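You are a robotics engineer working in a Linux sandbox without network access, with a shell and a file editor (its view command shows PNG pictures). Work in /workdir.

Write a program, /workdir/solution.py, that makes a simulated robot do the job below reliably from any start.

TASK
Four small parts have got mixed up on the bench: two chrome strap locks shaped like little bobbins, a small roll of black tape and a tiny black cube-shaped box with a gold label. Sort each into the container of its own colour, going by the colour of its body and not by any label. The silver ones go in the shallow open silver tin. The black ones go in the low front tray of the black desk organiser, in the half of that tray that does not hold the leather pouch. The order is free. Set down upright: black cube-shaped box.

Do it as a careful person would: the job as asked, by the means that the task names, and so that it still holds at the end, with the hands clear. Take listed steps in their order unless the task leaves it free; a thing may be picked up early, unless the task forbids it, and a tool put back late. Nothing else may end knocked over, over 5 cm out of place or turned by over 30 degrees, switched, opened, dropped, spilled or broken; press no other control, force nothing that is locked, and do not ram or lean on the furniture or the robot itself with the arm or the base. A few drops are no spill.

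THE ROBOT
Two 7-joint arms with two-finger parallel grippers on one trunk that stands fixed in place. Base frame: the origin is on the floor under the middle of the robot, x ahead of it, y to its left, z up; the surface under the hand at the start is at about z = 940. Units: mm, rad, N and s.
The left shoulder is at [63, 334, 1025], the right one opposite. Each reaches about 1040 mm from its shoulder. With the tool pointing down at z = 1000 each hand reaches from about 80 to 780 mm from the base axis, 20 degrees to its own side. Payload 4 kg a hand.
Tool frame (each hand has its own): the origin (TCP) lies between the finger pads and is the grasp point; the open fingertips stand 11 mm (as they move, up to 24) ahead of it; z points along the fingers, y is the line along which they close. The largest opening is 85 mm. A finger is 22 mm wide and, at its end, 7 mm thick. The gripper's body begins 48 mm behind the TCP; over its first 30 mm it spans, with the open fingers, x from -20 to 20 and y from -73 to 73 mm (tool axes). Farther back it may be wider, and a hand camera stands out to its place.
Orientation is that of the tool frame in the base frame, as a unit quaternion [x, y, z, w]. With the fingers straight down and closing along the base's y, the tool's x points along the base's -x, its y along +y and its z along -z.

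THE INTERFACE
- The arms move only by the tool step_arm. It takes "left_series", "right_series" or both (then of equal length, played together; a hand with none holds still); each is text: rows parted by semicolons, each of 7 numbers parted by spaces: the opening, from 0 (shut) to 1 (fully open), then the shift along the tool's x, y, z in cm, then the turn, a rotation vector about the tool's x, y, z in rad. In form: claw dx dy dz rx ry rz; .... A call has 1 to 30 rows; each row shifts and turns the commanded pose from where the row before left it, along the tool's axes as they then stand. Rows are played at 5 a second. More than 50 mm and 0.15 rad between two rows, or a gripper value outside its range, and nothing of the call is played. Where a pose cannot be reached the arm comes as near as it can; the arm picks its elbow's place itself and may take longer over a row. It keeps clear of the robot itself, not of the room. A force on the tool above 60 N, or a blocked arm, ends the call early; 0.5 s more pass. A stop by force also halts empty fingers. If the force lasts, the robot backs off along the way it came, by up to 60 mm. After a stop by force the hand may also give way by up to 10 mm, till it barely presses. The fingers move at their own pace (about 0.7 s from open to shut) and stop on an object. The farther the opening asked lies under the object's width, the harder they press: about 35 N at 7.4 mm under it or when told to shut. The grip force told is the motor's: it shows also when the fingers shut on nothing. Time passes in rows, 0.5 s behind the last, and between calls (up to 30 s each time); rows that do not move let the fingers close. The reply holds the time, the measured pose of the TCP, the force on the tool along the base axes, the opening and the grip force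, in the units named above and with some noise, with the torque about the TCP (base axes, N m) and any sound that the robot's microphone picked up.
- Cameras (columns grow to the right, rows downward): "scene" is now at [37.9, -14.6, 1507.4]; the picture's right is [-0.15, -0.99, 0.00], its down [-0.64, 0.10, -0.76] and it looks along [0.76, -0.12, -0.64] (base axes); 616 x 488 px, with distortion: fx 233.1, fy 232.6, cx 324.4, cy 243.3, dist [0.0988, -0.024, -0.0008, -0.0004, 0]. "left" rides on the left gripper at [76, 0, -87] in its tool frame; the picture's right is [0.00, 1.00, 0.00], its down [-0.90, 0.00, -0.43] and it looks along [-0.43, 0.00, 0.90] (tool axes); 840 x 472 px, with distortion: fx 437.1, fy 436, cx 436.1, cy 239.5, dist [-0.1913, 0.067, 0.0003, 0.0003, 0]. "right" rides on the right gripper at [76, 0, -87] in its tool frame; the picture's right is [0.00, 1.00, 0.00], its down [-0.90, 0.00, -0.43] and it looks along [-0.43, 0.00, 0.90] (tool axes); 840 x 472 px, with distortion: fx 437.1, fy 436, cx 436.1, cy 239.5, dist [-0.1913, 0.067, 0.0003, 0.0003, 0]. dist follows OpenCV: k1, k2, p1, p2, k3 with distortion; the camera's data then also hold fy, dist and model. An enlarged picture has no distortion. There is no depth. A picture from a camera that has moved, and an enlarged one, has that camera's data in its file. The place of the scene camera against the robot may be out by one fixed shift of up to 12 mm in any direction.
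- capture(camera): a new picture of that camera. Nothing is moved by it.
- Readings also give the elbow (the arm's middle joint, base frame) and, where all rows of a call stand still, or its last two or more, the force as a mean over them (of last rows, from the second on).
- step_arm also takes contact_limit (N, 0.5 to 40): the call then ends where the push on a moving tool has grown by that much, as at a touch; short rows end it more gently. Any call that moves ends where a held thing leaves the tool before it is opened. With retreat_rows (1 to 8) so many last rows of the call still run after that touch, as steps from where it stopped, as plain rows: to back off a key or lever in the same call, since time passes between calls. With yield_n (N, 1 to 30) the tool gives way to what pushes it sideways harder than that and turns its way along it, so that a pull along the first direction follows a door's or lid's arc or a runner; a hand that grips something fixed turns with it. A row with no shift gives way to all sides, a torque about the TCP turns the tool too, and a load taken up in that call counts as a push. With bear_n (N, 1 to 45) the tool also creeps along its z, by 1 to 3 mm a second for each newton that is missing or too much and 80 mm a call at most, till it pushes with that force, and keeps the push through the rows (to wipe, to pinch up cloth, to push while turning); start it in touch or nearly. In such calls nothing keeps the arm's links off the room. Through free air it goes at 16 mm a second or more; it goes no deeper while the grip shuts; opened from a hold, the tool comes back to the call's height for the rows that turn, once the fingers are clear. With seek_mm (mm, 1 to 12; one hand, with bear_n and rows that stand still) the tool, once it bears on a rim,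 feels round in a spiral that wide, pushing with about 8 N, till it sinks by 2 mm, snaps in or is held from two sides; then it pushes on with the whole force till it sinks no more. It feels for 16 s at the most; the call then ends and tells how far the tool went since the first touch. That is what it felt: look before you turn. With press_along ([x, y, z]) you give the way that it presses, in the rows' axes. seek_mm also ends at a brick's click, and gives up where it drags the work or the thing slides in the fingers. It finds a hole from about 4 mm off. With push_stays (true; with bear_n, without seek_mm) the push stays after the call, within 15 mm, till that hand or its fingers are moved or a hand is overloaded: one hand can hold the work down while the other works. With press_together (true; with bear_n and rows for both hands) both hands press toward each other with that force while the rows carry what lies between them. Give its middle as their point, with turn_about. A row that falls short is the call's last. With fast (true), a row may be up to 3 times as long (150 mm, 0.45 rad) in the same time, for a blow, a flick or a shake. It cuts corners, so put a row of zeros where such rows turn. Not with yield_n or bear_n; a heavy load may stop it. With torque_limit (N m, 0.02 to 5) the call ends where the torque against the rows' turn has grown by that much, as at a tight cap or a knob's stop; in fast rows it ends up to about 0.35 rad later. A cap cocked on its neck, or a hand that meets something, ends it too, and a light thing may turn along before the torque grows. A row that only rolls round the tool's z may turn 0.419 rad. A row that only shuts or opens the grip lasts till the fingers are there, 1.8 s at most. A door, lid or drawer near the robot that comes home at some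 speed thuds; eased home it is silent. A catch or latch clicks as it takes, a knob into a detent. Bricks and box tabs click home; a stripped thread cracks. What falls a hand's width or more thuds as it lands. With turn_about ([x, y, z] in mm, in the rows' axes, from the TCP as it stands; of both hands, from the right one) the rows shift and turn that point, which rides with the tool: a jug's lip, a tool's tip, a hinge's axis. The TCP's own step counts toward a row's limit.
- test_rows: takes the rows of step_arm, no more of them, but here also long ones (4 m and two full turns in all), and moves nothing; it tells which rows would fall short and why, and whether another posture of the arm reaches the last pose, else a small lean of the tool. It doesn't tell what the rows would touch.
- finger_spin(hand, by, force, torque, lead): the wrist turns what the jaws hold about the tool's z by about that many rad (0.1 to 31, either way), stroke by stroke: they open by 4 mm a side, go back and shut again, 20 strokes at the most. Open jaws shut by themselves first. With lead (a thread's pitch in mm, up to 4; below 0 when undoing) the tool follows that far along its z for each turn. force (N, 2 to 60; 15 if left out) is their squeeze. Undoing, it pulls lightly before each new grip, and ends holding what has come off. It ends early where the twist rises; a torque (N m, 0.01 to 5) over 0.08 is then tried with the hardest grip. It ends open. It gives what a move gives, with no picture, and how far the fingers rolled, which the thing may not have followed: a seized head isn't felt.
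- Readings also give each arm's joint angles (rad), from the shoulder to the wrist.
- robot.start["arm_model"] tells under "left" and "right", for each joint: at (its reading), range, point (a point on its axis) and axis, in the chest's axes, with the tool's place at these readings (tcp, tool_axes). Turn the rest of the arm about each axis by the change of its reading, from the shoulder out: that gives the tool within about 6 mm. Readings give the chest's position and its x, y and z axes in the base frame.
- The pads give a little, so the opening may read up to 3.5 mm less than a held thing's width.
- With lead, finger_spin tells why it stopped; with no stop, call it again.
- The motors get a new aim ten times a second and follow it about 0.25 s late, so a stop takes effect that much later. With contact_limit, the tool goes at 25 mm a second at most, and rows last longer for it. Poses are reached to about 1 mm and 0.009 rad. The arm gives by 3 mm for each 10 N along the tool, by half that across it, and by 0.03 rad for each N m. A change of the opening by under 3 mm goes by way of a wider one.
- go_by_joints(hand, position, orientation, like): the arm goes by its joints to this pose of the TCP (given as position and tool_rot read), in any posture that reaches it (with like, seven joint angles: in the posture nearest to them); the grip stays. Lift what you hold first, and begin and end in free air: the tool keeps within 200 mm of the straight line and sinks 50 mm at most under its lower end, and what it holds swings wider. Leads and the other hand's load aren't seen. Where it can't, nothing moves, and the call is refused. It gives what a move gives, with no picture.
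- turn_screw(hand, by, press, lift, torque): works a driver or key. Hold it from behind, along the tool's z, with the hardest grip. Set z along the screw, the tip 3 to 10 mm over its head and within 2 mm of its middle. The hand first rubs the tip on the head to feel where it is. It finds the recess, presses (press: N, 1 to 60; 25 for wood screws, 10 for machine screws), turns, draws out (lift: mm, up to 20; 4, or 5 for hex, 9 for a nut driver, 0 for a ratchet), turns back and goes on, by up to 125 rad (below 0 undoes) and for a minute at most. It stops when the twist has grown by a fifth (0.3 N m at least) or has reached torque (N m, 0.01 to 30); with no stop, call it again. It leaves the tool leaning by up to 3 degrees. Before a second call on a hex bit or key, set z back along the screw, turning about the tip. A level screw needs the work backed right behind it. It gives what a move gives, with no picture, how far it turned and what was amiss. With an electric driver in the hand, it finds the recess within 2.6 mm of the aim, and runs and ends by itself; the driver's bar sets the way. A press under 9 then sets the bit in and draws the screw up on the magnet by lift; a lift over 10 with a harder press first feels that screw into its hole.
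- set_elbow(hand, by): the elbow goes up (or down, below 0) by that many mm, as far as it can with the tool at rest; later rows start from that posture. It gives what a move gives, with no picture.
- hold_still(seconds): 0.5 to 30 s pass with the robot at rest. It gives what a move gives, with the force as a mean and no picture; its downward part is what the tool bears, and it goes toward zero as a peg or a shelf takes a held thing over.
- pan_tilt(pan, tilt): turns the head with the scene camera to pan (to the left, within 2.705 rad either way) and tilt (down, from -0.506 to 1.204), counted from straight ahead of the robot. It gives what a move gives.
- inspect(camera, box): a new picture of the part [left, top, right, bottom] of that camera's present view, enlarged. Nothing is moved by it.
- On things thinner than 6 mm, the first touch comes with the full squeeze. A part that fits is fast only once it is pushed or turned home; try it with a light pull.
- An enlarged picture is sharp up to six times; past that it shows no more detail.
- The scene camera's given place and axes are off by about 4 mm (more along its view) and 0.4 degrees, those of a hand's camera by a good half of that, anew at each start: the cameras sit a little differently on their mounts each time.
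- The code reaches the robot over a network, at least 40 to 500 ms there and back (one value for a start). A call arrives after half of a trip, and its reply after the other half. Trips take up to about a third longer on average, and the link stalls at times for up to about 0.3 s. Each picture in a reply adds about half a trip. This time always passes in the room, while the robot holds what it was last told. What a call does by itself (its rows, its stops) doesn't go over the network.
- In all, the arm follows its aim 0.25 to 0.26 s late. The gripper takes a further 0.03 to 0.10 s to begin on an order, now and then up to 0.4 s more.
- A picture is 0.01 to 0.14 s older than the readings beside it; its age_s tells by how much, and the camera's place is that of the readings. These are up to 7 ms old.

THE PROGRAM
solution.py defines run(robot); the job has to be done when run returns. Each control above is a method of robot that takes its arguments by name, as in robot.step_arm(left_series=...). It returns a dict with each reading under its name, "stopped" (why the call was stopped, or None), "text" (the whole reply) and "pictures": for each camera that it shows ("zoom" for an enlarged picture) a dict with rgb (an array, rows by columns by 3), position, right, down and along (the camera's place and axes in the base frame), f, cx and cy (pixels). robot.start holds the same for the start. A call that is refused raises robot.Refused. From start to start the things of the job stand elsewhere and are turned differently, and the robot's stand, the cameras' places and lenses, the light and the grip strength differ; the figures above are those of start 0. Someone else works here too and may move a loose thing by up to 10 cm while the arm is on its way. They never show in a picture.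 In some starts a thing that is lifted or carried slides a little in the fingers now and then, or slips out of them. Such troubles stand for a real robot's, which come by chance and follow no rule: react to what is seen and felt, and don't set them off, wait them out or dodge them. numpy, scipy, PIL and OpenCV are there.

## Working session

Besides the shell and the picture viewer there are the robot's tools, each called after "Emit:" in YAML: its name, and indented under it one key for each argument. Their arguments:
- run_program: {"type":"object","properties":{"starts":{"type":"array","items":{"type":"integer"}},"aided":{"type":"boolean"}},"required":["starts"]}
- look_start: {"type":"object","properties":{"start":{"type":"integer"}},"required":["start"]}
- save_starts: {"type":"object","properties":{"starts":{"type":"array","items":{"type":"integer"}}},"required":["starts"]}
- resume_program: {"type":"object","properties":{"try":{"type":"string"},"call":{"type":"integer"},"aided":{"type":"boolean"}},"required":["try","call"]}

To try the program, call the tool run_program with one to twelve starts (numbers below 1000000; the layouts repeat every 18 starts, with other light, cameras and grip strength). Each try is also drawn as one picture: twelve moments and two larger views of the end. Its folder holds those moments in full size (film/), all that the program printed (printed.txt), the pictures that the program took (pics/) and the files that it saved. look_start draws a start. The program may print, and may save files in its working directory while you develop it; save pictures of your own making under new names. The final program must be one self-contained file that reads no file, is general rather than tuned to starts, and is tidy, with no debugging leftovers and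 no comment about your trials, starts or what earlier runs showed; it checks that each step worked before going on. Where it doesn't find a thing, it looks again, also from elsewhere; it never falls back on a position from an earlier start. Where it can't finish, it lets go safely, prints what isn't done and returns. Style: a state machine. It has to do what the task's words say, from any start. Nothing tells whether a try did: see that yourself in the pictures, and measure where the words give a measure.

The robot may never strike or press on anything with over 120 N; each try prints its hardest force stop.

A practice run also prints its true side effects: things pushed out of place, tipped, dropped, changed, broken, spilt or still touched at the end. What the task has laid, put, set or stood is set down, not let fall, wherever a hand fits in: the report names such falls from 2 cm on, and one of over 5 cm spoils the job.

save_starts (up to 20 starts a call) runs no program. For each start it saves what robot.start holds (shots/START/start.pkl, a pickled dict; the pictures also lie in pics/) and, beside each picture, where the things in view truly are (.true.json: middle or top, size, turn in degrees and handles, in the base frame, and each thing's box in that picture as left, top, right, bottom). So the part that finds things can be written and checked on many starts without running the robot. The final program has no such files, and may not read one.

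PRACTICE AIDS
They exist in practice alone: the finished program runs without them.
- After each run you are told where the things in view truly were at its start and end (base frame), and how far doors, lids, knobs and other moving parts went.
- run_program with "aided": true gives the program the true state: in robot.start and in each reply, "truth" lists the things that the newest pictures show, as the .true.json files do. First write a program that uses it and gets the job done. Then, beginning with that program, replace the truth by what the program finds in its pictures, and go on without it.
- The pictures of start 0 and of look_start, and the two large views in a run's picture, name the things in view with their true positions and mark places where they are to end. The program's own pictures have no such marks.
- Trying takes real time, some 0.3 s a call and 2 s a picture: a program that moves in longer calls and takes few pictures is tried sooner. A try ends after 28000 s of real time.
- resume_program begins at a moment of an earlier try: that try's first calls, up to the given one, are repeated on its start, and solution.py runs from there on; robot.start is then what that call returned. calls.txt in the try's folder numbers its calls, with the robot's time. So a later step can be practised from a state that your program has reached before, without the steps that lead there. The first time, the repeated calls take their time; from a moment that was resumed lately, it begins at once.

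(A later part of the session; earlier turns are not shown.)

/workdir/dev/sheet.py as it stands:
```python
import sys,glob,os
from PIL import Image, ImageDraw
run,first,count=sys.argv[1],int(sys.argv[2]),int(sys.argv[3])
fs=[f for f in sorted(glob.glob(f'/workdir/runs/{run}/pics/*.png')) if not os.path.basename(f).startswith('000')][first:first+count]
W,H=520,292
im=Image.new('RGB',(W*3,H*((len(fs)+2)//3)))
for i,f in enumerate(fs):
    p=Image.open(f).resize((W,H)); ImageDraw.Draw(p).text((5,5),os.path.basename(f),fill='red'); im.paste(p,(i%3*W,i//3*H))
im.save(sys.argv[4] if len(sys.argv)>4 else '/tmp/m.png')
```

Emit:
run_program:
  starts: [207,208,209,210,211,212,213,214,215]

```text
start 207: the program ran to its end; ended at 184 s after 79 calls; force stops 0; side effects: none; picture: runs/042_start207/film.png
truly, at the start (base frame, mm): chrome strap lock middle [287.0, -179.0, 952.0], turned 143.0 degrees; pick tin middle [355.0, -91.0, 950.0], turned 28.0 degrees; chrome strap lock middle [301.0, -363.0, 952.0], turned -50.0 degrees; roll of black tape middle [215.0, -171.0, 949.0], turned 2.0 degrees; organiser front tray top [716.0, 260.0, 944.0], turned 0.0 degrees; black shim box middle [420.0, -220.0, 959.0], turned 0.0 degrees; guitar tone knob middle [469.0, 118.0, 1004.0], turned to 300.0 degrees (shut 0.0, open 300.0); tremolo arm middle [456.0, 172.0, 1040.0], turned to 0.1 degrees (shut 0.0, open -100.0); first string fine tuner middle [381.0, 131.0, 1011.0], turned to -0.0 degrees (shut -900.0, open 900.0); second string fine tuner middle [370.0, 132.0, 1010.0], turned to -0.0 degrees (shut -900.0, open 900.0); guitar volume knob middle [435.0, 164.0, 1009.0], turned to 0.0 degrees (shut 0.0, open 300.0); third string fine tuner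 middle [360.0, 134.0, 1010.0], turned to -0.0 degrees (shut -900.0, open 900.0); fourth string fine tuner middle [349.0, 135.0, 1010.0], turned to -0.0 degrees (shut -900.0, open 900.0); pickup switch middle [463.0, 192.0, 1014.0], turned to 30.0 degrees (shut -30.0, open 30.0); fifth string fine tuner middle [339.0, 136.0, 1010.0], turned to -0.0 degrees (shut -900.0, open 900.0); sixth string fine tuner middle [328.0, 137.0, 1010.0], turned to -0.0 degrees (shut -900.0, open 900.0)
truly, at the end (base frame, mm): chrome strap lock middle [370.0, -83.0, 956.0], turned 158.0 degrees; pick tin middle [355.0, -91.0, 950.0], turned 28.0 degrees; chrome strap lock middle [343.0, -99.0, 956.0], turned -5.0 degrees; roll of black tape middle [716.0, 298.0, 957.0], turned 8.0 degrees; organiser front tray top [716.0, 260.0, 944.0], turned 0.0 degrees; black shim box middle [720.0, 240.0, 967.0], turned 0.0 degrees; tremolo arm middle [456.0, 172.0, 1040.0], turned to 0.1 degrees (shut 0.0, open -100.0); high e string middle [403.0, 491.0, 1055.0], slid to -0.0 (shut 0.0, open 3.0); high b string middle [394.0, 492.0, 1055.0], slid to -0.0 (shut 0.0, open 3.0); pickup switch middle [463.0, 192.0, 1014.0], turned to 30.0 degrees (shut -30.0, open 30.0); third string middle [386.0, 493.0, 1055.0], slid to -0.0 (shut 0.0, open 3.0); electric guitar middle [377.0, 546.0, 1024.0], turned -4.0 degrees; fourth string middle [377.0, 493.0, 1055.0], slid to -0.0 (shut 0.0, open 3.0); fifth string middle [368.0, 494.0, 1055.0], slid to -0.0 (shut 0.0, open 3.0); low e string middle [360.0, 494.0, 1055.0], slid to -0.0 (shut 0.0, open 3.0); low b string middle [351.0, 495.0, 1055.0], slid to -0.0 (shut 0.0, open 3.0)
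truly, parts that move: guitar tone knob turns from 0 (shut) to 300 (open) degrees: 300 at the start, 300 to 300 on the way, 300 at the end; tremolo arm turns from 0 (shut) to -100 (open) degrees: 0.1 at the start, 0.1 to 0.1 on the way, 0.1 at the end; first string fine tuner turns from -900 (shut) to 900 (open) degrees: -0 at the start, -0 to -0 on the way, -0 at the end; second string fine tuner turns from -900 (shut) to 900 (open) degrees: -0 at the start, -0 to -0 on the way, -0 at the end; guitar volume knob turns from 0 (shut) to 300 (open) degrees: 0 at the start, 0 to 0 on the way, 0 at the end; third string fine tuner turns from -900 (shut) to 900 (open) degrees: -0 at the start, -0 to -0 on the way, -0 at the end; fourth string fine tuner turns from -900 (shut) to 900 (open) degrees: -0 at the start, -0 to -0 on the way, -0 at the end; pickup switch turns from -30 (shut) to 30 (open) degrees: 30 at the start, 30 to 30 on the way, 30 at the end
All four parts are in their containers.

start 208: the program ran to its end; ended at 155 s after 82 calls; force stops 0; side effects: none; picture: runs/042_start208/film.png
truly, at the start (base frame, mm): chrome strap lock middle [556.0, -17.0, 952.0], turned -10.0 degrees; pick tin middle [706.0, 11.0, 950.0], turned 54.0 degrees; chrome strap lock middle [234.0, -140.0, 952.0], turned 171.0 degrees; roll of black tape middle [316.0, -222.0, 949.0], turned 147.0 degrees; organiser front tray top [766.0, 310.0, 944.0], turned 0.0 degrees; black shim box middle [470.0, -170.0, 959.0], turned 0.0 degrees; seventh string fine tuner middle [368.0, 188.0, 1011.0], turned to -0.0 degrees (shut -900.0, open 900.0); sixth string fine tuner middle [378.0, 187.0, 1010.0], turned to -0.0 degrees (shut -900.0, open 900.0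); fifth string fine tuner middle [389.0, 186.0, 1010.0], turned to -0.0 degrees (shut -900.0, open 900.0); fourth string fine tuner middle [399.0, 185.0, 1010.0], turned to -0.0 degrees (shut -900.0, open 900.0); third string fine tuner middle [410.0, 184.0, 1010.0], turned to -0.0 degrees (shut -900.0, open 900.0); second string fine tuner middle [420.0, 182.0, 1010.0], turned to -0.0 degrees (shut -900.0, open 900.0); first string fine tuner middle [431.0, 181.0, 1011.0], turned to -0.0 degrees (shut -900.0, open 900.0); floating bridge middle [401.0, 207.0, 1002.0], turned to 0.0 degrees (shut 0.0, open 11.0); black shim box lid middle [470.0, -170.0, 981.0], turned 0.0 degrees; strap button middle [393.0, 108.0, 966.0], turned to -0.0 degrees (shut 0.0, open 360.0)
truly, at the end (base frame, mm): chrome strap lock middle [695.0, 0.0, 956.0], turned 81.0 degrees; pick tin middle [706.0, 11.0, 950.0], turned 54.0 degrees; chrome strap lock middle [715.0, 26.0, 956.0], turned 172.0 degrees; roll of black tape middle [767.0, 353.0, 957.0], turned 147.0 degrees; organiser front tray top [766.0, 310.0, 944.0], turned 0.0 degrees; black shim box middle [766.0, 296.0, 967.0], turned 0.0 degrees; tremolo arm middle [506.0, 222.0, 1040.0], turned to 0.1 degrees (shut 0.0, open -100.0); electric guitar middle [427.0, 596.0, 1024.0], turned -4.0 degrees; guitar volume knob middle [485.0, 214.0, 1009.0], turned to 0.0 degrees (shut 0.0, open 300.0); floating bridge middle [401.0, 207.0, 1002.0], turned to 0.0 degrees (shut 0.0, open 11.0); high e string middle [453.0, 541.0, 1055.0], slid to -0.0 (shut 0.0, open 3.0); high b string middle [444.0, 542.0, 1055.0], slid to -0.0 (shut 0.0, open 3.0); guitar tone knob middle [519.0, 168.0, 1004.0], turned to 300.0 degrees (shut 0.0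, open 300.0); third string middle [436.0, 543.0, 1055.0], slid to -0.0 (shut 0.0, open 3.0); fourth string middle [427.0, 543.0, 1055.0], slid to -0.0 (shut 0.0, open 3.0); fifth string middle [418.0, 544.0, 1055.0], slid to -0.0 (shut 0.0, open 3.0)
truly, parts that move: seventh string fine tuner turns from -900 (shut) to 900 (open) degrees: -0 at the start, -0 to -0 on the way, -0 at the end; sixth string fine tuner turns from -900 (shut) to 900 (open) degrees: -0 at the start, -0 to -0 on the way, -0 at the end; fifth string fine tuner turns from -900 (shut) to 900 (open) degrees: -0 at the start, -0 to -0 on the way, -0 at the end; fourth string fine tuner turns from -900 (shut) to 900 (open) degrees: -0 at the start, -0 to -0 on the way, -0 at the end; third string fine tuner turns from -900 (shut) to 900 (open) degrees: -0 at the start, -0 to -0 on the way, -0 at the end; second string fine tuner turns from -900 (shut) to 900 (open) degrees: -0 at the start, -0 to -0 on the way, -0 at the end; first string fine tuner turns from -900 (shut) to 900 (open) degrees: -0 at the start, -0 to -0 on the way, -0 at the end; floating bridge turns from 0 (shut) to 11 (open) degrees: 0 at the start, 0 to 0 on the way, 0 at the end
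The strap lock does not show in the tin.
All four parts are in their containers.

start 209: the program ran to its end; ended at 160 s after 79 calls; force stops 0; side effects: none; picture: runs/042_start209/film.png
truly, at the start (base frame, mm): chrome strap lock middle [577.0, -47.0, 952.0], turned 122.0 degrees; pick tin middle [658.0, -55.0, 950.0], turned 63.0 degrees; chrome strap lock middle [271.0, -205.0, 952.0], turned 16.0 degrees; roll of black tape middle [260.0, -92.0, 949.0], turned -12.0 degrees; organiser front tray top [766.0, 260.0, 944.0], turned 0.0 degrees; black shim box middle [470.0, -220.0, 959.0], turned 0.0 degrees; seventh string fine tuner middle [368.0, 138.0, 1011.0], turned to -0.0 degrees (shut -900.0, open 900.0); sixth string fine tuner middle [378.0, 137.0, 1010.0], turned to -0.0 degrees (shut -900.0, open 900.0); fifth string fine tuner middle [389.0, 136.0, 1010.0], turned to -0.0 degrees (shut -900.0, open 900.0); fourth string fine tuner middle [399.0, 135.0, 1010.0], turned to -0.0 degrees (shut -900.0, open 900.0); third string fine tuner middle [410.0, 134.0, 1010.0], turned to -0.0 degrees (shut -900.0, open 900.0); second string fine tuner middle [420.0, 132.0, 1010.0], turned to -0.0 degrees (shut -900.0, open 900.0); first string fine tuner middle [431.0, 131.0, 1011.0], turned to -0.0 degrees (shut -900.0, open 900.0); floating bridge middle [401.0, 157.0, 1002.0], turned to 0.0 degrees (shut 0.0, open 11.0); black shim box lid middle [470.0, -220.0, 981.0], turned 0.0 degrees; strap button middle [393.0, 58.0, 966.0], turned to -0.0 degrees (shut 0.0, open 360.0)
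truly, at the end (base frame, mm): chrome strap lock middle [648.0, -69.0, 956.0], turned 122.0 degrees; pick tin middle [658.0, -55.0, 950.0], turned 63.0 degrees; chrome strap lock middle [665.0, -42.0, 956.0], turned 16.0 degrees; roll of black tape middle [766.0, 298.0, 957.0], turned -56.0 degrees; organiser front tray top [766.0, 260.0, 944.0], turned 0.0 degrees; black shim box middle [767.0, 240.0, 967.0], turned 0.0 degrees; high e string middle [453.0, 491.0, 1055.0], slid to -0.0 (shut 0.0, open 3.0); electric guitar middle [427.0, 546.0, 1024.0], turned -4.0 degrees; high b string middle [444.0, 492.0, 1055.0], slid to -0.0 (shut 0.0, open 3.0); third string middle [436.0, 493.0, 1055.0], slid to -0.0 (shut 0.0, open 3.0); fourth string middle [427.0, 493.0, 1055.0], slid to -0.0 (shut 0.0, open 3.0); tremolo arm middle [506.0, 172.0, 1040.0], turned to 0.1 degrees (shut 0.0, open -100.0); fifth string middle [418.0, 494.0, 1055.0], slid to -0.0 (shut 0.0, open 3.0); low e string middle [410.0, 494.0, 1055.0], slid to -0.0 (shut 0.0, open 3.0); low b string middle [401.0, 495.0, 1055.0], slid to -0.0 (shut 0.0, open 3.0); guitar volume knob middle [485.0, 164.0, 1009.0], turned to 0.0 degrees (shut 0.0, open 300.0)
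truly, parts that move: seventh string fine tuner turns from -900 (shut) to 900 (open) degrees: -0 at the start, -0 to -0 on the way, -0 at the end; sixth string fine tuner turns from -900 (shut) to 900 (open) degrees: -0 at the start, -0 to -0 on the way, -0 at the end; fifth string fine tuner turns from -900 (shut) to 900 (open) degrees: -0 at the start, -0 to -0 on the way, -0 at the end; fourth string fine tuner turns from -900 (shut) to 900 (open) degrees: -0 at the start, -0 to -0 on the way, -0 at the end; third string fine tuner turns from -900 (shut) to 900 (open) degrees: -0 at the start, -0 to -0 on the way, -0 at the end; second string fine tuner turns from -900 (shut) to 900 (open) degrees: -0 at the start, -0 to -0 on the way, -0 at the end; first string fine tuner turns from -900 (shut) to 900 (open) degrees: -0 at the start, -0 to -0 on the way, -0 at the end; floating bridge turns from 0 (shut) to 11 (open) degrees: 0 at the start, 0 to 0 on the way, 0 at the end
All four parts are in their containers.

start 210: the program ran to its end; ended at 148 s after 78 calls; force stops 0; side effects: none; picture: runs/042_start210/film.png
truly, at the start (base frame, mm): chrome strap lock middle [302.0, -96.0, 952.0], turned 20.0 degrees; pick tin middle [699.0, -64.0, 950.0], turned 11.0 degrees; chrome strap lock middle [366.0, -86.0, 952.0], turned 25.0 degrees; roll of black tape middle [300.0, -181.0, 949.0], turned -89.0 degrees; black shim box middle [520.0, -220.0, 959.0], turned 0.0 degrees; seventh string fine tuner middle [418.0, 138.0, 1011.0], turned to -0.0 degrees (shut -900.0, open 900.0); sixth string fine tuner middle [428.0, 137.0, 1010.0], turned to -0.0 degrees (shut -900.0, open 900.0); fifth string fine tuner middle [439.0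, 136.0, 1010.0], turned to -0.0 degrees (shut -900.0, open 900.0); fourth string fine tuner middle [449.0, 135.0, 1010.0], turned to -0.0 degrees (shut -900.0, open 900.0); third string fine tuner middle [460.0, 134.0, 1010.0], turned to -0.0 degrees (shut -900.0, open 900.0); second string fine tuner middle [470.0, 132.0, 1010.0], turned to -0.0 degrees (shut -900.0, open 900.0); floating bridge middle [451.0, 157.0, 1002.0], turned to 0.0 degrees (shut 0.0, open 11.0); first string fine tuner middle [481.0, 131.0, 1011.0], turned to -0.0 degrees (shut -900.0, open 900.0); strap button middle [443.0, 58.0, 966.0], turned to -0.0 degrees (shut 0.0, open 360.0); strap button screw middle [443.0, 56.0, 965.0], turned to 0.0 degrees (shut 0.0, open 720.0); pale green cloth middle [342.0, 41.0, 949.0], its own corners [[354.0, 79.0, 945.0], [390.0, 48.0, 965.0], [334.0, -10.0, 943.0], [290.0, 36.0, 946.0]], 98% lying open
truly, at the end (base frame, mm): chrome strap lock middle [684.0, -68.0, 956.0], turned 35.0 degrees; pick tin middle [699.0, -64.0, 950.0], turned 11.0 degrees; chrome strap lock middle [716.0, -62.0, 956.0], turned 24.0 degrees; roll of black tape middle [817.0, 297.0, 957.0], turned -90.0 degrees; organiser front tray top [816.0, 260.0, 944.0], turned 0.0 degrees; black shim box middle [816.0, 239.0, 967.0], turned 0.0 degrees; electric guitar middle [477.0, 546.0, 1024.0], turned -4.0 degrees; third string middle [486.0, 493.0, 1055.0], slid to -0.0 (shut 0.0, open 3.0); high b string middle [494.0, 492.0, 1055.0], slid to -0.0 (shut 0.0, open 3.0); fourth string middle [477.0, 493.0, 1055.0], slid to -0.0 (shut 0.0, open 3.0); high e string middle [503.0, 491.0, 1055.0], slid to -0.0 (shut 0.0, open 3.0); fifth string middle [468.0, 494.0, 1055.0],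 slid to -0.0 (shut 0.0, open 3.0); low e string middle [460.0, 494.0, 1055.0], slid to -0.0 (shut 0.0, open 3.0); low b string middle [451.0, 495.0, 1055.0], slid to -0.0 (shut 0.0, open 3.0); tremolo arm middle [556.0, 172.0, 1040.0], turned to 0.1 degrees (shut 0.0, open -100.0); guitar volume knob middle [535.0, 164.0, 1009.0], turned to 0.0 degrees (shut 0.0, open 300.0)
truly, parts that move: seventh string fine tuner turns from -900 (shut) to 900 (open) degrees: -0 at the start, -0 to -0 on the way, -0 at the end; sixth string fine tuner turns from -900 (shut) to 900 (open) degrees: -0 at the start, -0 to -0 on the way, -0 at the end; fifth string fine tuner turns from -900 (shut) to 900 (open) degrees: -0 at the start, -0 to -0 on the way, -0 at the end; fourth string fine tuner turns from -900 (shut) to 900 (open) degrees: -0 at the start, -0 to -0 on the way, -0 at the end; third string fine tuner turns from -900 (shut) to 900 (open) degrees: -0 at the start, -0 to -0 on the way, -0 at the end; second string fine tuner turns from -900 (shut) to 900 (open) degrees: -0 at the start, -0 to -0 on the way, -0 at the end; floating bridge turns from 0 (shut) to 11 (open) degrees: 0 at the start, 0 to 0 on the way, 0 at the end; first string fine tuner turns from -900 (shut) to 900 (open) degrees: -0 at the start, -0 to -0 on the way, -0 at the end
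All four parts are in their containers.

start 211: the program ran to its end; ended at 198 s after 104 calls; force stops 0; side effects: none; picture: runs/042_start211/film.png
truly, at the start (base frame, mm): chrome strap lock middle [508.0, 34.0, 952.0], turned 116.0 degrees; pick tin middle [692.0, -1.0, 950.0], turned -42.0 degrees; chrome strap lock middle [430.0, -177.0, 952.0], turned -104.0 degrees; roll of black tape middle [318.0, -187.0, 949.0], turned -64.0 degrees; organiser front tray top [766.0, 310.0, 944.0], turned 0.0 degrees; black shim box middle [470.0, -170.0, 959.0], turned 0.0 degrees; seventh string fine tuner middle [368.0, 188.0, 1011.0], turned to -0.0 degrees (shut -900.0, open 900.0); sixth string fine tuner middle [378.0, 187.0, 1010.0], turned to -0.0 degrees (shut -900.0, open 900.0); fifth string fine tuner middle [389.0, 186.0, 1010.0], turned to -0.0 degrees (shut -900.0, open 900.0); fourth string fine tuner middle [399.0, 185.0, 1010.0], turned to -0.0 degrees (shut -900.0, open 900.0); third string fine tuner middle [410.0, 184.0, 1010.0], turned to -0.0 degrees (shut -900.0, open 900.0); second string fine tuner middle [420.0, 182.0, 1010.0], turned to -0.0 degrees (shut -900.0, open 900.0); first string fine tuner middle [431.0, 181.0, 1011.0], turned to -0.0 degrees (shut -900.0, open 900.0); floating bridge middle [401.0, 207.0, 1002.0], turned to 0.0 degrees (shut 0.0, open 11.0); black shim box lid middle [470.0, -170.0, 981.0], turned 0.0 degrees; strap button middle [393.0, 108.0, 966.0], turned to -0.0 degrees (shut 0.0, open 360.0)
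truly, at the end (base frame, mm): chrome strap lock middle [705.0, -13.0, 956.0], turned 176.0 degrees; pick tin middle [692.0, -1.0, 950.0], turned -42.0 degrees; chrome strap lock middle [680.0, 10.0, 956.0], turned -119.0 degrees; roll of black tape middle [766.0, 350.0, 957.0], turned -64.0 degrees; organiser front tray top [766.0, 310.0, 944.0], turned 0.0 degrees; black shim box middle [768.0, 292.0, 967.0], turned -1.0 degrees; tremolo arm middle [506.0, 222.0, 1040.0], turned to 0.1 degrees (shut 0.0, open -100.0); pickup switch middle [513.0, 242.0, 1014.0], turned to 30.0 degrees (shut -30.0, open 30.0); electric guitar middle [427.0, 596.0, 1024.0], turned -4.0 degrees; guitar volume knob middle [485.0, 214.0, 1009.0], turned to 0.0 degrees (shut 0.0, open 300.0); floating bridge middle [401.0, 207.0, 1002.0], turned to 0.0 degrees (shut 0.0, open 11.0); high e string middle [453.0, 541.0, 1055.0], slid to -0.0 (shut 0.0, open 3.0); high b string middle [444.0, 542.0, 1055.0], slid to -0.0 (shut 0.0, open 3.0); third string middle [436.0, 543.0, 1055.0], slid to -0.0 (shut 0.0, open 3.0); guitar tone knob middle [519.0, 168.0, 1004.0], turned to 300.0 degrees (shut 0.0, open 300.0); fourth string middle [427.0, 543.0, 1055.0], slid to -0.0 (shut 0.0, open 3.0)
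truly, parts that move: seventh string fine tuner turns from -900 (shut) to 900 (open) degrees: -0 at the start, -0 to -0 on the way, -0 at the end; sixth string fine tuner turns from -900 (shut) to 900 (open) degrees: -0 at the start, -0 to -0 on the way, -0 at the end; fifth string fine tuner turns from -900 (shut) to 900 (open) degrees: -0 at the start, -0 to -0 on the way, -0 at the end; fourth string fine tuner turns from -900 (shut) to 900 (open) degrees: -0 at the start, -0 to -0 on the way, -0 at the end; third string fine tuner turns from -900 (shut) to 900 (open) degrees: -0 at the start, -0 to -0 on the way, -0 at the end; second string fine tuner turns from -900 (shut) to 900 (open) degrees: -0 at the start, -0 to -0 on the way, -0 at the end; first string fine tuner turns from -900 (shut) to 900 (open) degrees: -0 at the start, -0 to -0 on the way, -0 at the end; floating bridge turns from 0 (shut) to 11 (open) degrees: 0 at the start, 0 to 0 on the way, 0 at the end
Setback in CARRY: there is no way within reach
All four parts are in their containers.

start 212: the program ran to its end; ended at 159 s after 92 calls; force stops 0; side effects: none; picture: runs/042_start212/film.png
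truly, at the start (base frame, mm): chrome strap lock middle [403.0, -239.0, 952.0], turned -163.0 degrees; pick tin middle [663.0, -77.0, 950.0], turned 0.0 degrees; chrome strap lock middle [195.0, -139.0, 952.0], turned -59.0 degrees; roll of black tape middle [373.0, -96.0, 949.0], turned -141.0 degrees; organiser front tray top [766.0, 260.0, 944.0], turned 0.0 degrees; black shim box middle [470.0, -220.0, 959.0], turned 0.0 degrees; seventh string fine tuner middle [368.0, 138.0, 1011.0], turned to -0.0 degrees (shut -900.0, open 900.0); sixth string fine tuner middle [378.0, 137.0, 1010.0], turned to -0.0 degrees (shut -900.0, open 900.0); fifth string fine tuner middle [389.0, 136.0, 1010.0], turned to -0.0 degrees (shut -900.0, open 900.0); fourth string fine tuner middle [399.0, 135.0, 1010.0], turned to -0.0 degrees (shut -900.0, open 900.0); third string fine tuner middle [410.0, 134.0, 1010.0], turned to -0.0 degrees (shut -900.0, open 900.0); second string fine tuner middle [420.0, 132.0, 1010.0], turned to -0.0 degrees (shut -900.0, open 900.0); first string fine tuner middle [431.0, 131.0, 1011.0], turned to -0.0 degrees (shut -900.0, open 900.0); floating bridge middle [401.0, 157.0, 1002.0], turned to 0.0 degrees (shut 0.0, open 11.0); black shim box lid middle [470.0, -220.0, 981.0], turned 0.0 degrees; tremolo arm middle [506.0, 172.0, 1040.0], turned to 0.1 degrees (shut 0.0, open -100.0)
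truly, at the end (base frame, mm): chrome strap lock middle [679.0, -75.0, 956.0], turned -165.0 degrees; pick tin middle [663.0, -77.0, 950.0], turned 0.0 degrees; chrome strap lock middle [645.0, -74.0, 956.0], turned -74.0 degrees; roll of black tape middle [769.0, 299.0, 957.0], turned -137.0 degrees; organiser front tray top [766.0, 260.0, 944.0], turned 0.0 degrees; black shim box middle [775.0, 242.0, 967.0], turned 1.0 degrees; high e string middle [453.0, 491.0, 1055.0], slid to -0.0 (shut 0.0, open 3.0); high b string middle [444.0, 492.0, 1055.0], slid to -0.0 (shut 0.0, open 3.0); electric guitar middle [427.0, 546.0, 1024.0], turned -4.0 degrees; third string middle [436.0, 493.0, 1055.0], slid to -0.0 (shut 0.0, open 3.0); fourth string middle [427.0, 493.0, 1055.0], slid to -0.0 (shut 0.0, open 3.0); tremolo arm middle [506.0, 172.0, 1040.0], turned to 0.1 degrees (shut 0.0, open -100.0); fifth string middle [418.0, 494.0, 1055.0], slid to -0.0 (shut 0.0, open 3.0); low e string middle [410.0, 494.0, 1055.0], slid to -0.0 (shut 0.0, open 3.0); low b string middle [401.0, 495.0, 1055.0], slid to -0.0 (shut 0.0, open 3.0); pickup switch middle [513.0, 192.0, 1014.0], turned to 30.0 degrees (shut -30.0, open 30.0)
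truly, parts that move: seventh string fine tuner turns from -900 (shut) to 900 (open) degrees: -0 at the start, -0 to -0 on the way, -0 at the end; sixth string fine tuner turns from -900 (shut) to 900 (open) degrees: -0 at the start, -0 to -0 on the way, -0 at the end; fifth string fine tuner turns from -900 (shut) to 900 (open) degrees: -0 at the start, -0 to -0 on the way, -0 at the end; fourth string fine tuner turns from -900 (shut) to 900 (open) degrees: -0 at the start, -0 to -0 on the way, -0 at the end; third string fine tuner turns from -900 (shut) to 900 (open) degrees: -0 at the start, -0 to -0 on the way, -0 at the end; second string fine tuner turns from -900 (shut) to 900 (open) degrees: -0 at the start, -0 to -0 on the way, -0 at the end; first string fine tuner turns from -900 (shut) to 900 (open) degrees: -0 at the start, -0 to -0 on the way, -0 at the end; floating bridge turns from 0 (shut) to 11 (open) degrees: 0 at the start, 0 to 0 on the way, 0 at the end
The strap lock is not where it was seen.
All four parts are in their containers.

start 213: the program ran to its end; ended at 331 s after 198 calls; force stops 0; side effects: tuner power was pressed out of turn; picture: runs/042_start213/film.png
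truly, at the start (base frame, mm): chrome strap lock middle [439.0, -156.0, 952.0], turned 11.0 degrees; pick tin middle [818.0, -269.0, 950.0], turned 103.0 degrees; chrome strap lock middle [471.0, -299.0, 952.0], turned -176.0 degrees; roll of black tape middle [355.0, -359.0, 949.0], turned 20.0 degrees; organiser front tray top [816.0, 210.0, 944.0], turned 0.0 degrees; black shim box middle [520.0, -270.0, 959.0], turned 0.0 degrees; second string fine tuner middle [470.0, 82.0, 1010.0], turned to -0.0 degrees (shut -900.0, open 900.0); first string fine tuner middle [481.0, 81.0, 1011.0], turned to -0.0 degrees (shut -900.0, open 900.0); third string fine tuner middle [460.0, 84.0, 1010.0], turned to -0.0 degrees (shut -900.0, open 900.0); fourth string fine tuner middle [449.0, 85.0, 1010.0], turned to -0.0 degrees (shut -900.0, open 900.0); fifth string fine tuner middle [439.0, 86.0, 1010.0], turned to -0.0 degrees (shut -900.0, open 900.0); sixth string fine tuner middle [428.0, 87.0, 1010.0], turned to -0.0 degrees (shut -900.0, open 900.0); seventh string fine tuner middle [418.0, 88.0, 1011.0], turned to -0.0 degrees (shut -900.0, open 900.0); floating bridge middle [451.0, 107.0, 1002.0], turned to 0.0 degrees (shut 0.0, open 11.0); tremolo arm middle [556.0, 122.0, 1040.0], turned to 0.1 degrees (shut 0.0, open -100.0); guitar volume knob middle [535.0, 114.0, 1009.0], turned to 0.0 degrees (shut 0.0, open 300.0)
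truly, at the end (base frame, mm): chrome strap lock middle [815.0, -250.0, 956.0], turned 14.0 degrees; pick tin middle [818.0, -269.0, 950.0], turned 103.0 degrees; chrome strap lock middle [674.0, -314.0, 952.0], turned -171.0 degrees; roll of black tape middle [817.0, 250.0, 957.0], turned 48.0 degrees; organiser front tray top [816.0, 210.0, 944.0], turned 0.0 degrees; black shim box middle [819.0, 191.0, 967.0], turned 0.0 degrees; third string middle [486.0, 443.0, 1055.0], slid to -0.0 (shut 0.0, open 3.0); high b string middle [494.0, 442.0, 1055.0], slid to -0.0 (shut 0.0, open 3.0); fourth string middle [477.0, 443.0, 1055.0], slid to -0.0 (shut 0.0, open 3.0); high e string middle [503.0, 441.0, 1055.0], slid to -0.0 (shut 0.0, open 3.0); fifth string middle [468.0, 444.0, 1055.0], slid to -0.0 (shut 0.0, open 3.0); low e string middle [460.0, 444.0, 1055.0], slid to -0.0 (shut 0.0, open 3.0); low b string middle [451.0, 445.0, 1055.0], slid to -0.0 (shut 0.0, open 3.0); electric guitar middle [477.0, 496.0, 1024.0], turned -4.0 degrees; rubber work mat middle [494.0, 341.0, 941.0], turned 0.0 degrees; tremolo arm middle [556.0, 122.0, 1040.0], turned to 0.1 degrees (shut 0.0, open -100.0)
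truly, parts that move: second string fine tuner turns from -900 (shut) to 900 (open) degrees: -0 at the start, -0 to -0 on the way, -0 at the end; first string fine tuner turns from -900 (shut) to 900 (open) degrees: -0 at the start, -0 to -0 on the way, -0 at the end; third string fine tuner turns from -900 (shut) to 900 (open) degrees: -0 at the start, -0 to -0 on the way, -0 at the end; fourth string fine tuner turns from -900 (shut) to 900 (open) degrees: -0 at the start, -0 to -0 on the way, -0 at the end; fifth string fine tuner turns from -900 (shut) to 900 (open) degrees: -0 at the start, -0 to -0 on the way, -0 at the end; sixth string fine tuner turns from -900 (shut) to 900 (open) degrees: -0 at the start, -0 to -0 on the way, -0 at the end; seventh string fine tuner turns from -900 (shut) to 900 (open) degrees: -0 at the start, -0 to -0 on the way, -0 at the end; floating bridge turns from 0 (shut) to 11 (open) degrees: 0 at the start, 0 to 0 on the way, 0 at the end
Setback in CARRY: stopped in row 13 (right hand): the held thing left the tool; the commanded pose is now the measured one
The strap lock is not where it was seen.
The strap lock is not where it was seen.
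Setback in GRASP: the fingers met something
Setback in GRASP: the fingers met something
Setback in GRASP: the fingers met something
Setback in GRASP: the fingers met something
Setback in GRASP: the fingers met something
Not done: the strap lock was not seen in the tin.

start 214: the program ran to its end; ended at 173 s after 87 calls; force stops 0; side effects: none; picture: runs/042_start214/film.png
truly, at the start (base frame, mm): chrome strap lock middle [346.0, -187.0, 952.0], turned 35.0 degrees; pick tin middle [828.0, -145.0, 950.0], turned -82.0 degrees; chrome strap lock middle [388.0, -321.0, 952.0], turned 41.0 degrees; roll of black tape middle [298.0, -110.0, 949.0], turned -92.0 degrees; black shim box middle [520.0, -220.0, 959.0], turned 0.0 degrees; seventh string fine tuner middle [418.0, 138.0, 1011.0], turned to -0.0 degrees (shut -900.0, open 900.0); sixth string fine tuner middle [428.0, 137.0, 1010.0], turned to -0.0 degrees (shut -900.0, open 900.0); fifth string fine tuner middle [439.0, 136.0, 1010.0], turned to -0.0 degrees (shut -900.0, open 900.0); fourth string fine tuner middle [449.0, 135.0, 1010.0], turned to -0.0 degrees (shut -900.0, open 900.0); third string fine tuner middle [460.0, 134.0, 1010.0], turned to -0.0 degrees (shut -900.0, open 900.0); second string fine tuner middle [470.0, 132.0, 1010.0], turned to -0.0 degrees (shut -900.0, open 900.0); floating bridge middle [451.0, 157.0, 1002.0], turned to 0.0 degrees (shut 0.0, open 11.0); first string fine tuner middle [481.0, 131.0, 1011.0], turned to -0.0 degrees (shut -900.0, open 900.0); strap button middle [443.0, 58.0, 966.0], turned to -0.0 degrees (shut 0.0, open 360.0); pale green cloth middle [342.0, 41.0, 949.0], its own corners [[354.0, 79.0, 945.0], [390.0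, 48.0, 965.0], [334.0, -10.0, 943.0], [290.0, 36.0, 946.0]], 98% lying open; ribbed cream cloth middle [449.0, 28.0, 949.0], its own corners [[390.0, 70.0, 956.0], [528.0, 36.0, 947.0], [506.0, -26.0, 945.0], [370.0, 25.0, 946.0]], 92% lying open
truly, at the end (base frame, mm): chrome strap lock middle [827.0, -163.0, 956.0], turned 47.0 degrees; pick tin middle [828.0, -145.0, 950.0], turned -83.0 degrees; chrome strap lock middle [823.0, -127.0, 956.0], turned 45.0 degrees; roll of black tape middle [818.0, 297.0, 957.0], turned -97.0 degrees; organiser front tray top [816.0, 260.0, 944.0], turned 0.0 degrees; black shim box middle [817.0, 238.0, 967.0], turned 0.0 degrees; electric guitar middle [477.0, 546.0, 1024.0], turned -4.0 degrees; high b string middle [494.0, 492.0, 1055.0], slid to -0.0 (shut 0.0, open 3.0); third string middle [486.0, 493.0, 1055.0], slid to -0.0 (shut 0.0, open 3.0); high e string middle [503.0, 491.0, 1055.0], slid to -0.0 (shut 0.0, open 3.0); fourth string middle [477.0, 493.0, 1055.0], slid to -0.0 (shut 0.0, open 3.0); fifth string middle [468.0, 494.0, 1055.0], slid to -0.0 (shut 0.0, open 3.0); low e string middle [460.0, 494.0, 1055.0], slid to -0.0 (shut 0.0, open 3.0); low b string middle [451.0, 495.0, 1055.0], slid to -0.0 (shut 0.0, open 3.0); tremolo arm middle [556.0, 172.0, 1040.0], turned to 0.1 degrees (shut 0.0, open -100.0); pickup switch middle [563.0, 192.0, 1014.0], turned to 30.0 degrees (shut -30.0, open 30.0)
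truly, parts that move: seventh string fine tuner turns from -900 (shut) to 900 (open) degrees: -0 at the start, -0 to -0 on the way, -0 at the end; sixth string fine tuner turns from -900 (shut) to 900 (open) degrees: -0 at the start, -0 to -0 on the way, -0 at the end; fifth string fine tuner turns from -900 (shut) to 900 (open) degrees: -0 at the start, -0 to -0 on the way, -0 at the end; fourth string fine tuner turns from -900 (shut) to 900 (open) degrees: -0 at the start, -0 to -0 on the way, -0 at the end; third string fine tuner turns from -900 (shut) to 900 (open) degrees: -0 at the start, -0 to -0 on the way, -0 at the end; second string fine tuner turns from -900 (shut) to 900 (open) degrees: -0 at the start, -0 to -0 on the way, -0 at the end; floating bridge turns from 0 (shut) to 11 (open) degrees: 0 at the start, 0 to 0 on the way, 0 at the end; first string fine tuner turns from -900 (shut) to 900 (open) degrees: -0 at the start, -0 to -0 on the way, -0 at the end
The strap lock does not show in the tin.
All four parts are in their containers.

start 215: the program ran to its end; ended at 205 s after 98 calls; force stops 0; side effects: none; picture: runs/042_start215/film.png
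truly, at the start (base frame, mm): chrome strap lock middle [547.0, -207.0, 952.0], turned 13.0 degrees; pick tin middle [652.0, -50.0, 950.0], turned -26.0 degrees; chrome strap lock middle [333.0, -340.0, 952.0], turned -168.0 degrees; roll of black tape middle [343.0, -202.0, 949.0], turned -48.0 degrees; organiser front tray top [766.0, 260.0, 944.0], turned 0.0 degrees; black shim box middle [470.0, -220.0, 959.0], turned 0.0 degrees; seventh string fine tuner middle [368.0, 138.0, 1011.0], turned to -0.0 degrees (shut -900.0, open 900.0); sixth string fine tuner middle [378.0, 137.0, 1010.0], turned to -0.0 degrees (shut -900.0, open 900.0); fifth string fine tuner middle [389.0, 136.0, 1010.0], turned to -0.0 degrees (shut -900.0, open 900.0); fourth string fine tuner middle [399.0, 135.0, 1010.0], turned to -0.0 degrees (shut -900.0, open 900.0); third string fine tuner middle [410.0, 134.0, 1010.0], turned to -0.0 degrees (shut -900.0, open 900.0); second string fine tuner middle [420.0, 132.0, 1010.0], turned to -0.0 degrees (shut -900.0, open 900.0); first string fine tuner middle [431.0, 131.0, 1011.0], turned to -0.0 degrees (shut -900.0, open 900.0); floating bridge middle [401.0, 157.0, 1002.0], turned to 0.0 degrees (shut 0.0, open 11.0); black shim box lid middle [470.0, -220.0, 981.0], turned 0.0 degrees; tremolo arm middle [506.0, 172.0, 1040.0], turned to 0.1 degrees (shut 0.0, open -100.0)
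truly, at the end (base frame, mm): chrome strap lock middle [634.0, -39.0, 956.0], turned 13.0 degrees; pick tin middle [652.0, -50.0, 950.0], turned -26.0 degrees; chrome strap lock middle [667.0, -56.0, 956.0], turned -166.0 degrees; roll of black tape middle [767.0, 300.0, 957.0], turned -45.0 degrees; organiser front tray top [766.0, 260.0, 944.0], turned 0.0 degrees; black shim box middle [771.0, 242.0, 967.0], turned 0.0 degrees; high e string middle [453.0, 491.0, 1055.0], slid to -0.0 (shut 0.0, open 3.0); high b string middle [444.0, 492.0, 1055.0], slid to -0.0 (shut 0.0, open 3.0); electric guitar middle [427.0, 546.0, 1024.0], turned -4.0 degrees; third string middle [436.0, 493.0, 1055.0], slid to -0.0 (shut 0.0, open 3.0); fourth string middle [427.0, 493.0, 1055.0], slid to -0.0 (shut 0.0, open 3.0); tremolo arm middle [506.0, 172.0, 1040.0], turned to 0.1 degrees (shut 0.0, open -100.0); fifth string middle [418.0, 494.0, 1055.0], slid to -0.0 (shut 0.0, open 3.0); low e string middle [410.0, 494.0, 1055.0], slid to -0.0 (shut 0.0, open 3.0); low b string middle [401.0, 495.0, 1055.0], slid to -0.0 (shut 0.0, open 3.0); guitar volume knob middle [485.0, 164.0, 1009.0], turned to 0.0 degrees (shut 0.0, open 300.0)
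truly, parts that move: seventh string fine tuner turns from -900 (shut) to 900 (open) degrees: -0 at the start, -0 to -0 on the way, -0 at the end; sixth string fine tuner turns from -900 (shut) to 900 (open) degrees: -0 at the start, -0 to -0 on the way, -0 at the end; fifth string fine tuner turns from -900 (shut) to 900 (open) degrees: -0 at the start, -0 to -0 on the way, -0 at the end; fourth string fine tuner turns from -900 (shut) to 900 (open) degrees: -0 at the start, -0 to -0 on the way, -0 at the end; third string fine tuner turns from -900 (shut) to 900 (open) degrees: -0 at the start, -0 to -0 on the way, -0 at the end; second string fine tuner turns from -900 (shut) to 900 (open) degrees: -0 at the start, -0 to -0 on the way, -0 at the end; first string fine tuner turns from -900 (shut) to 900 (open) degrees: -0 at the start, -0 to -0 on the way, -0 at the end; floating bridge turns from 0 (shut) to 11 (open) degrees: 0 at the start, 0 to 0 on the way, 0 at the end
Setback in CARRY: stopped in row 7 (right hand): the held thing left the tool; the commanded pose is now the measured one
All four parts are in their containers.
```

```bash
cd /workdir; cp solution.py dev/final_042.py; ls runs/042_start213/pics/*.png | xargs -n1 basename | sed 's/.png//' | tr '\n' ' '; python3 dev/sheet.py 042_start213 13 15 /tmp/m.png
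```

```text
000_left 000_right 000_scene 002_left 005_left 009_right 011_right 013_right 016_right 019_right 021_right 028_right 030_right 037_right 040_right 042_right 055_right 058_right 060_right 063_right 065_right 068_right 070_right 072_right 075_right 079_right 082_right 084_right 087_right 089_right 091_right 094_right 096_right 098_right 107_right 109_right 112_right 114_right 116_right 119_right 127_right 129_right 131_right 133_right 136_right 138_right 146_right 148_right 150_right 153_right 155_right 157_right 165_right 167_right 169_right 174_right 176_right 178_right 186_right 188_right 190_right 195_right 200_left 202_left 214_left 216_left 218_left 231_left 
```

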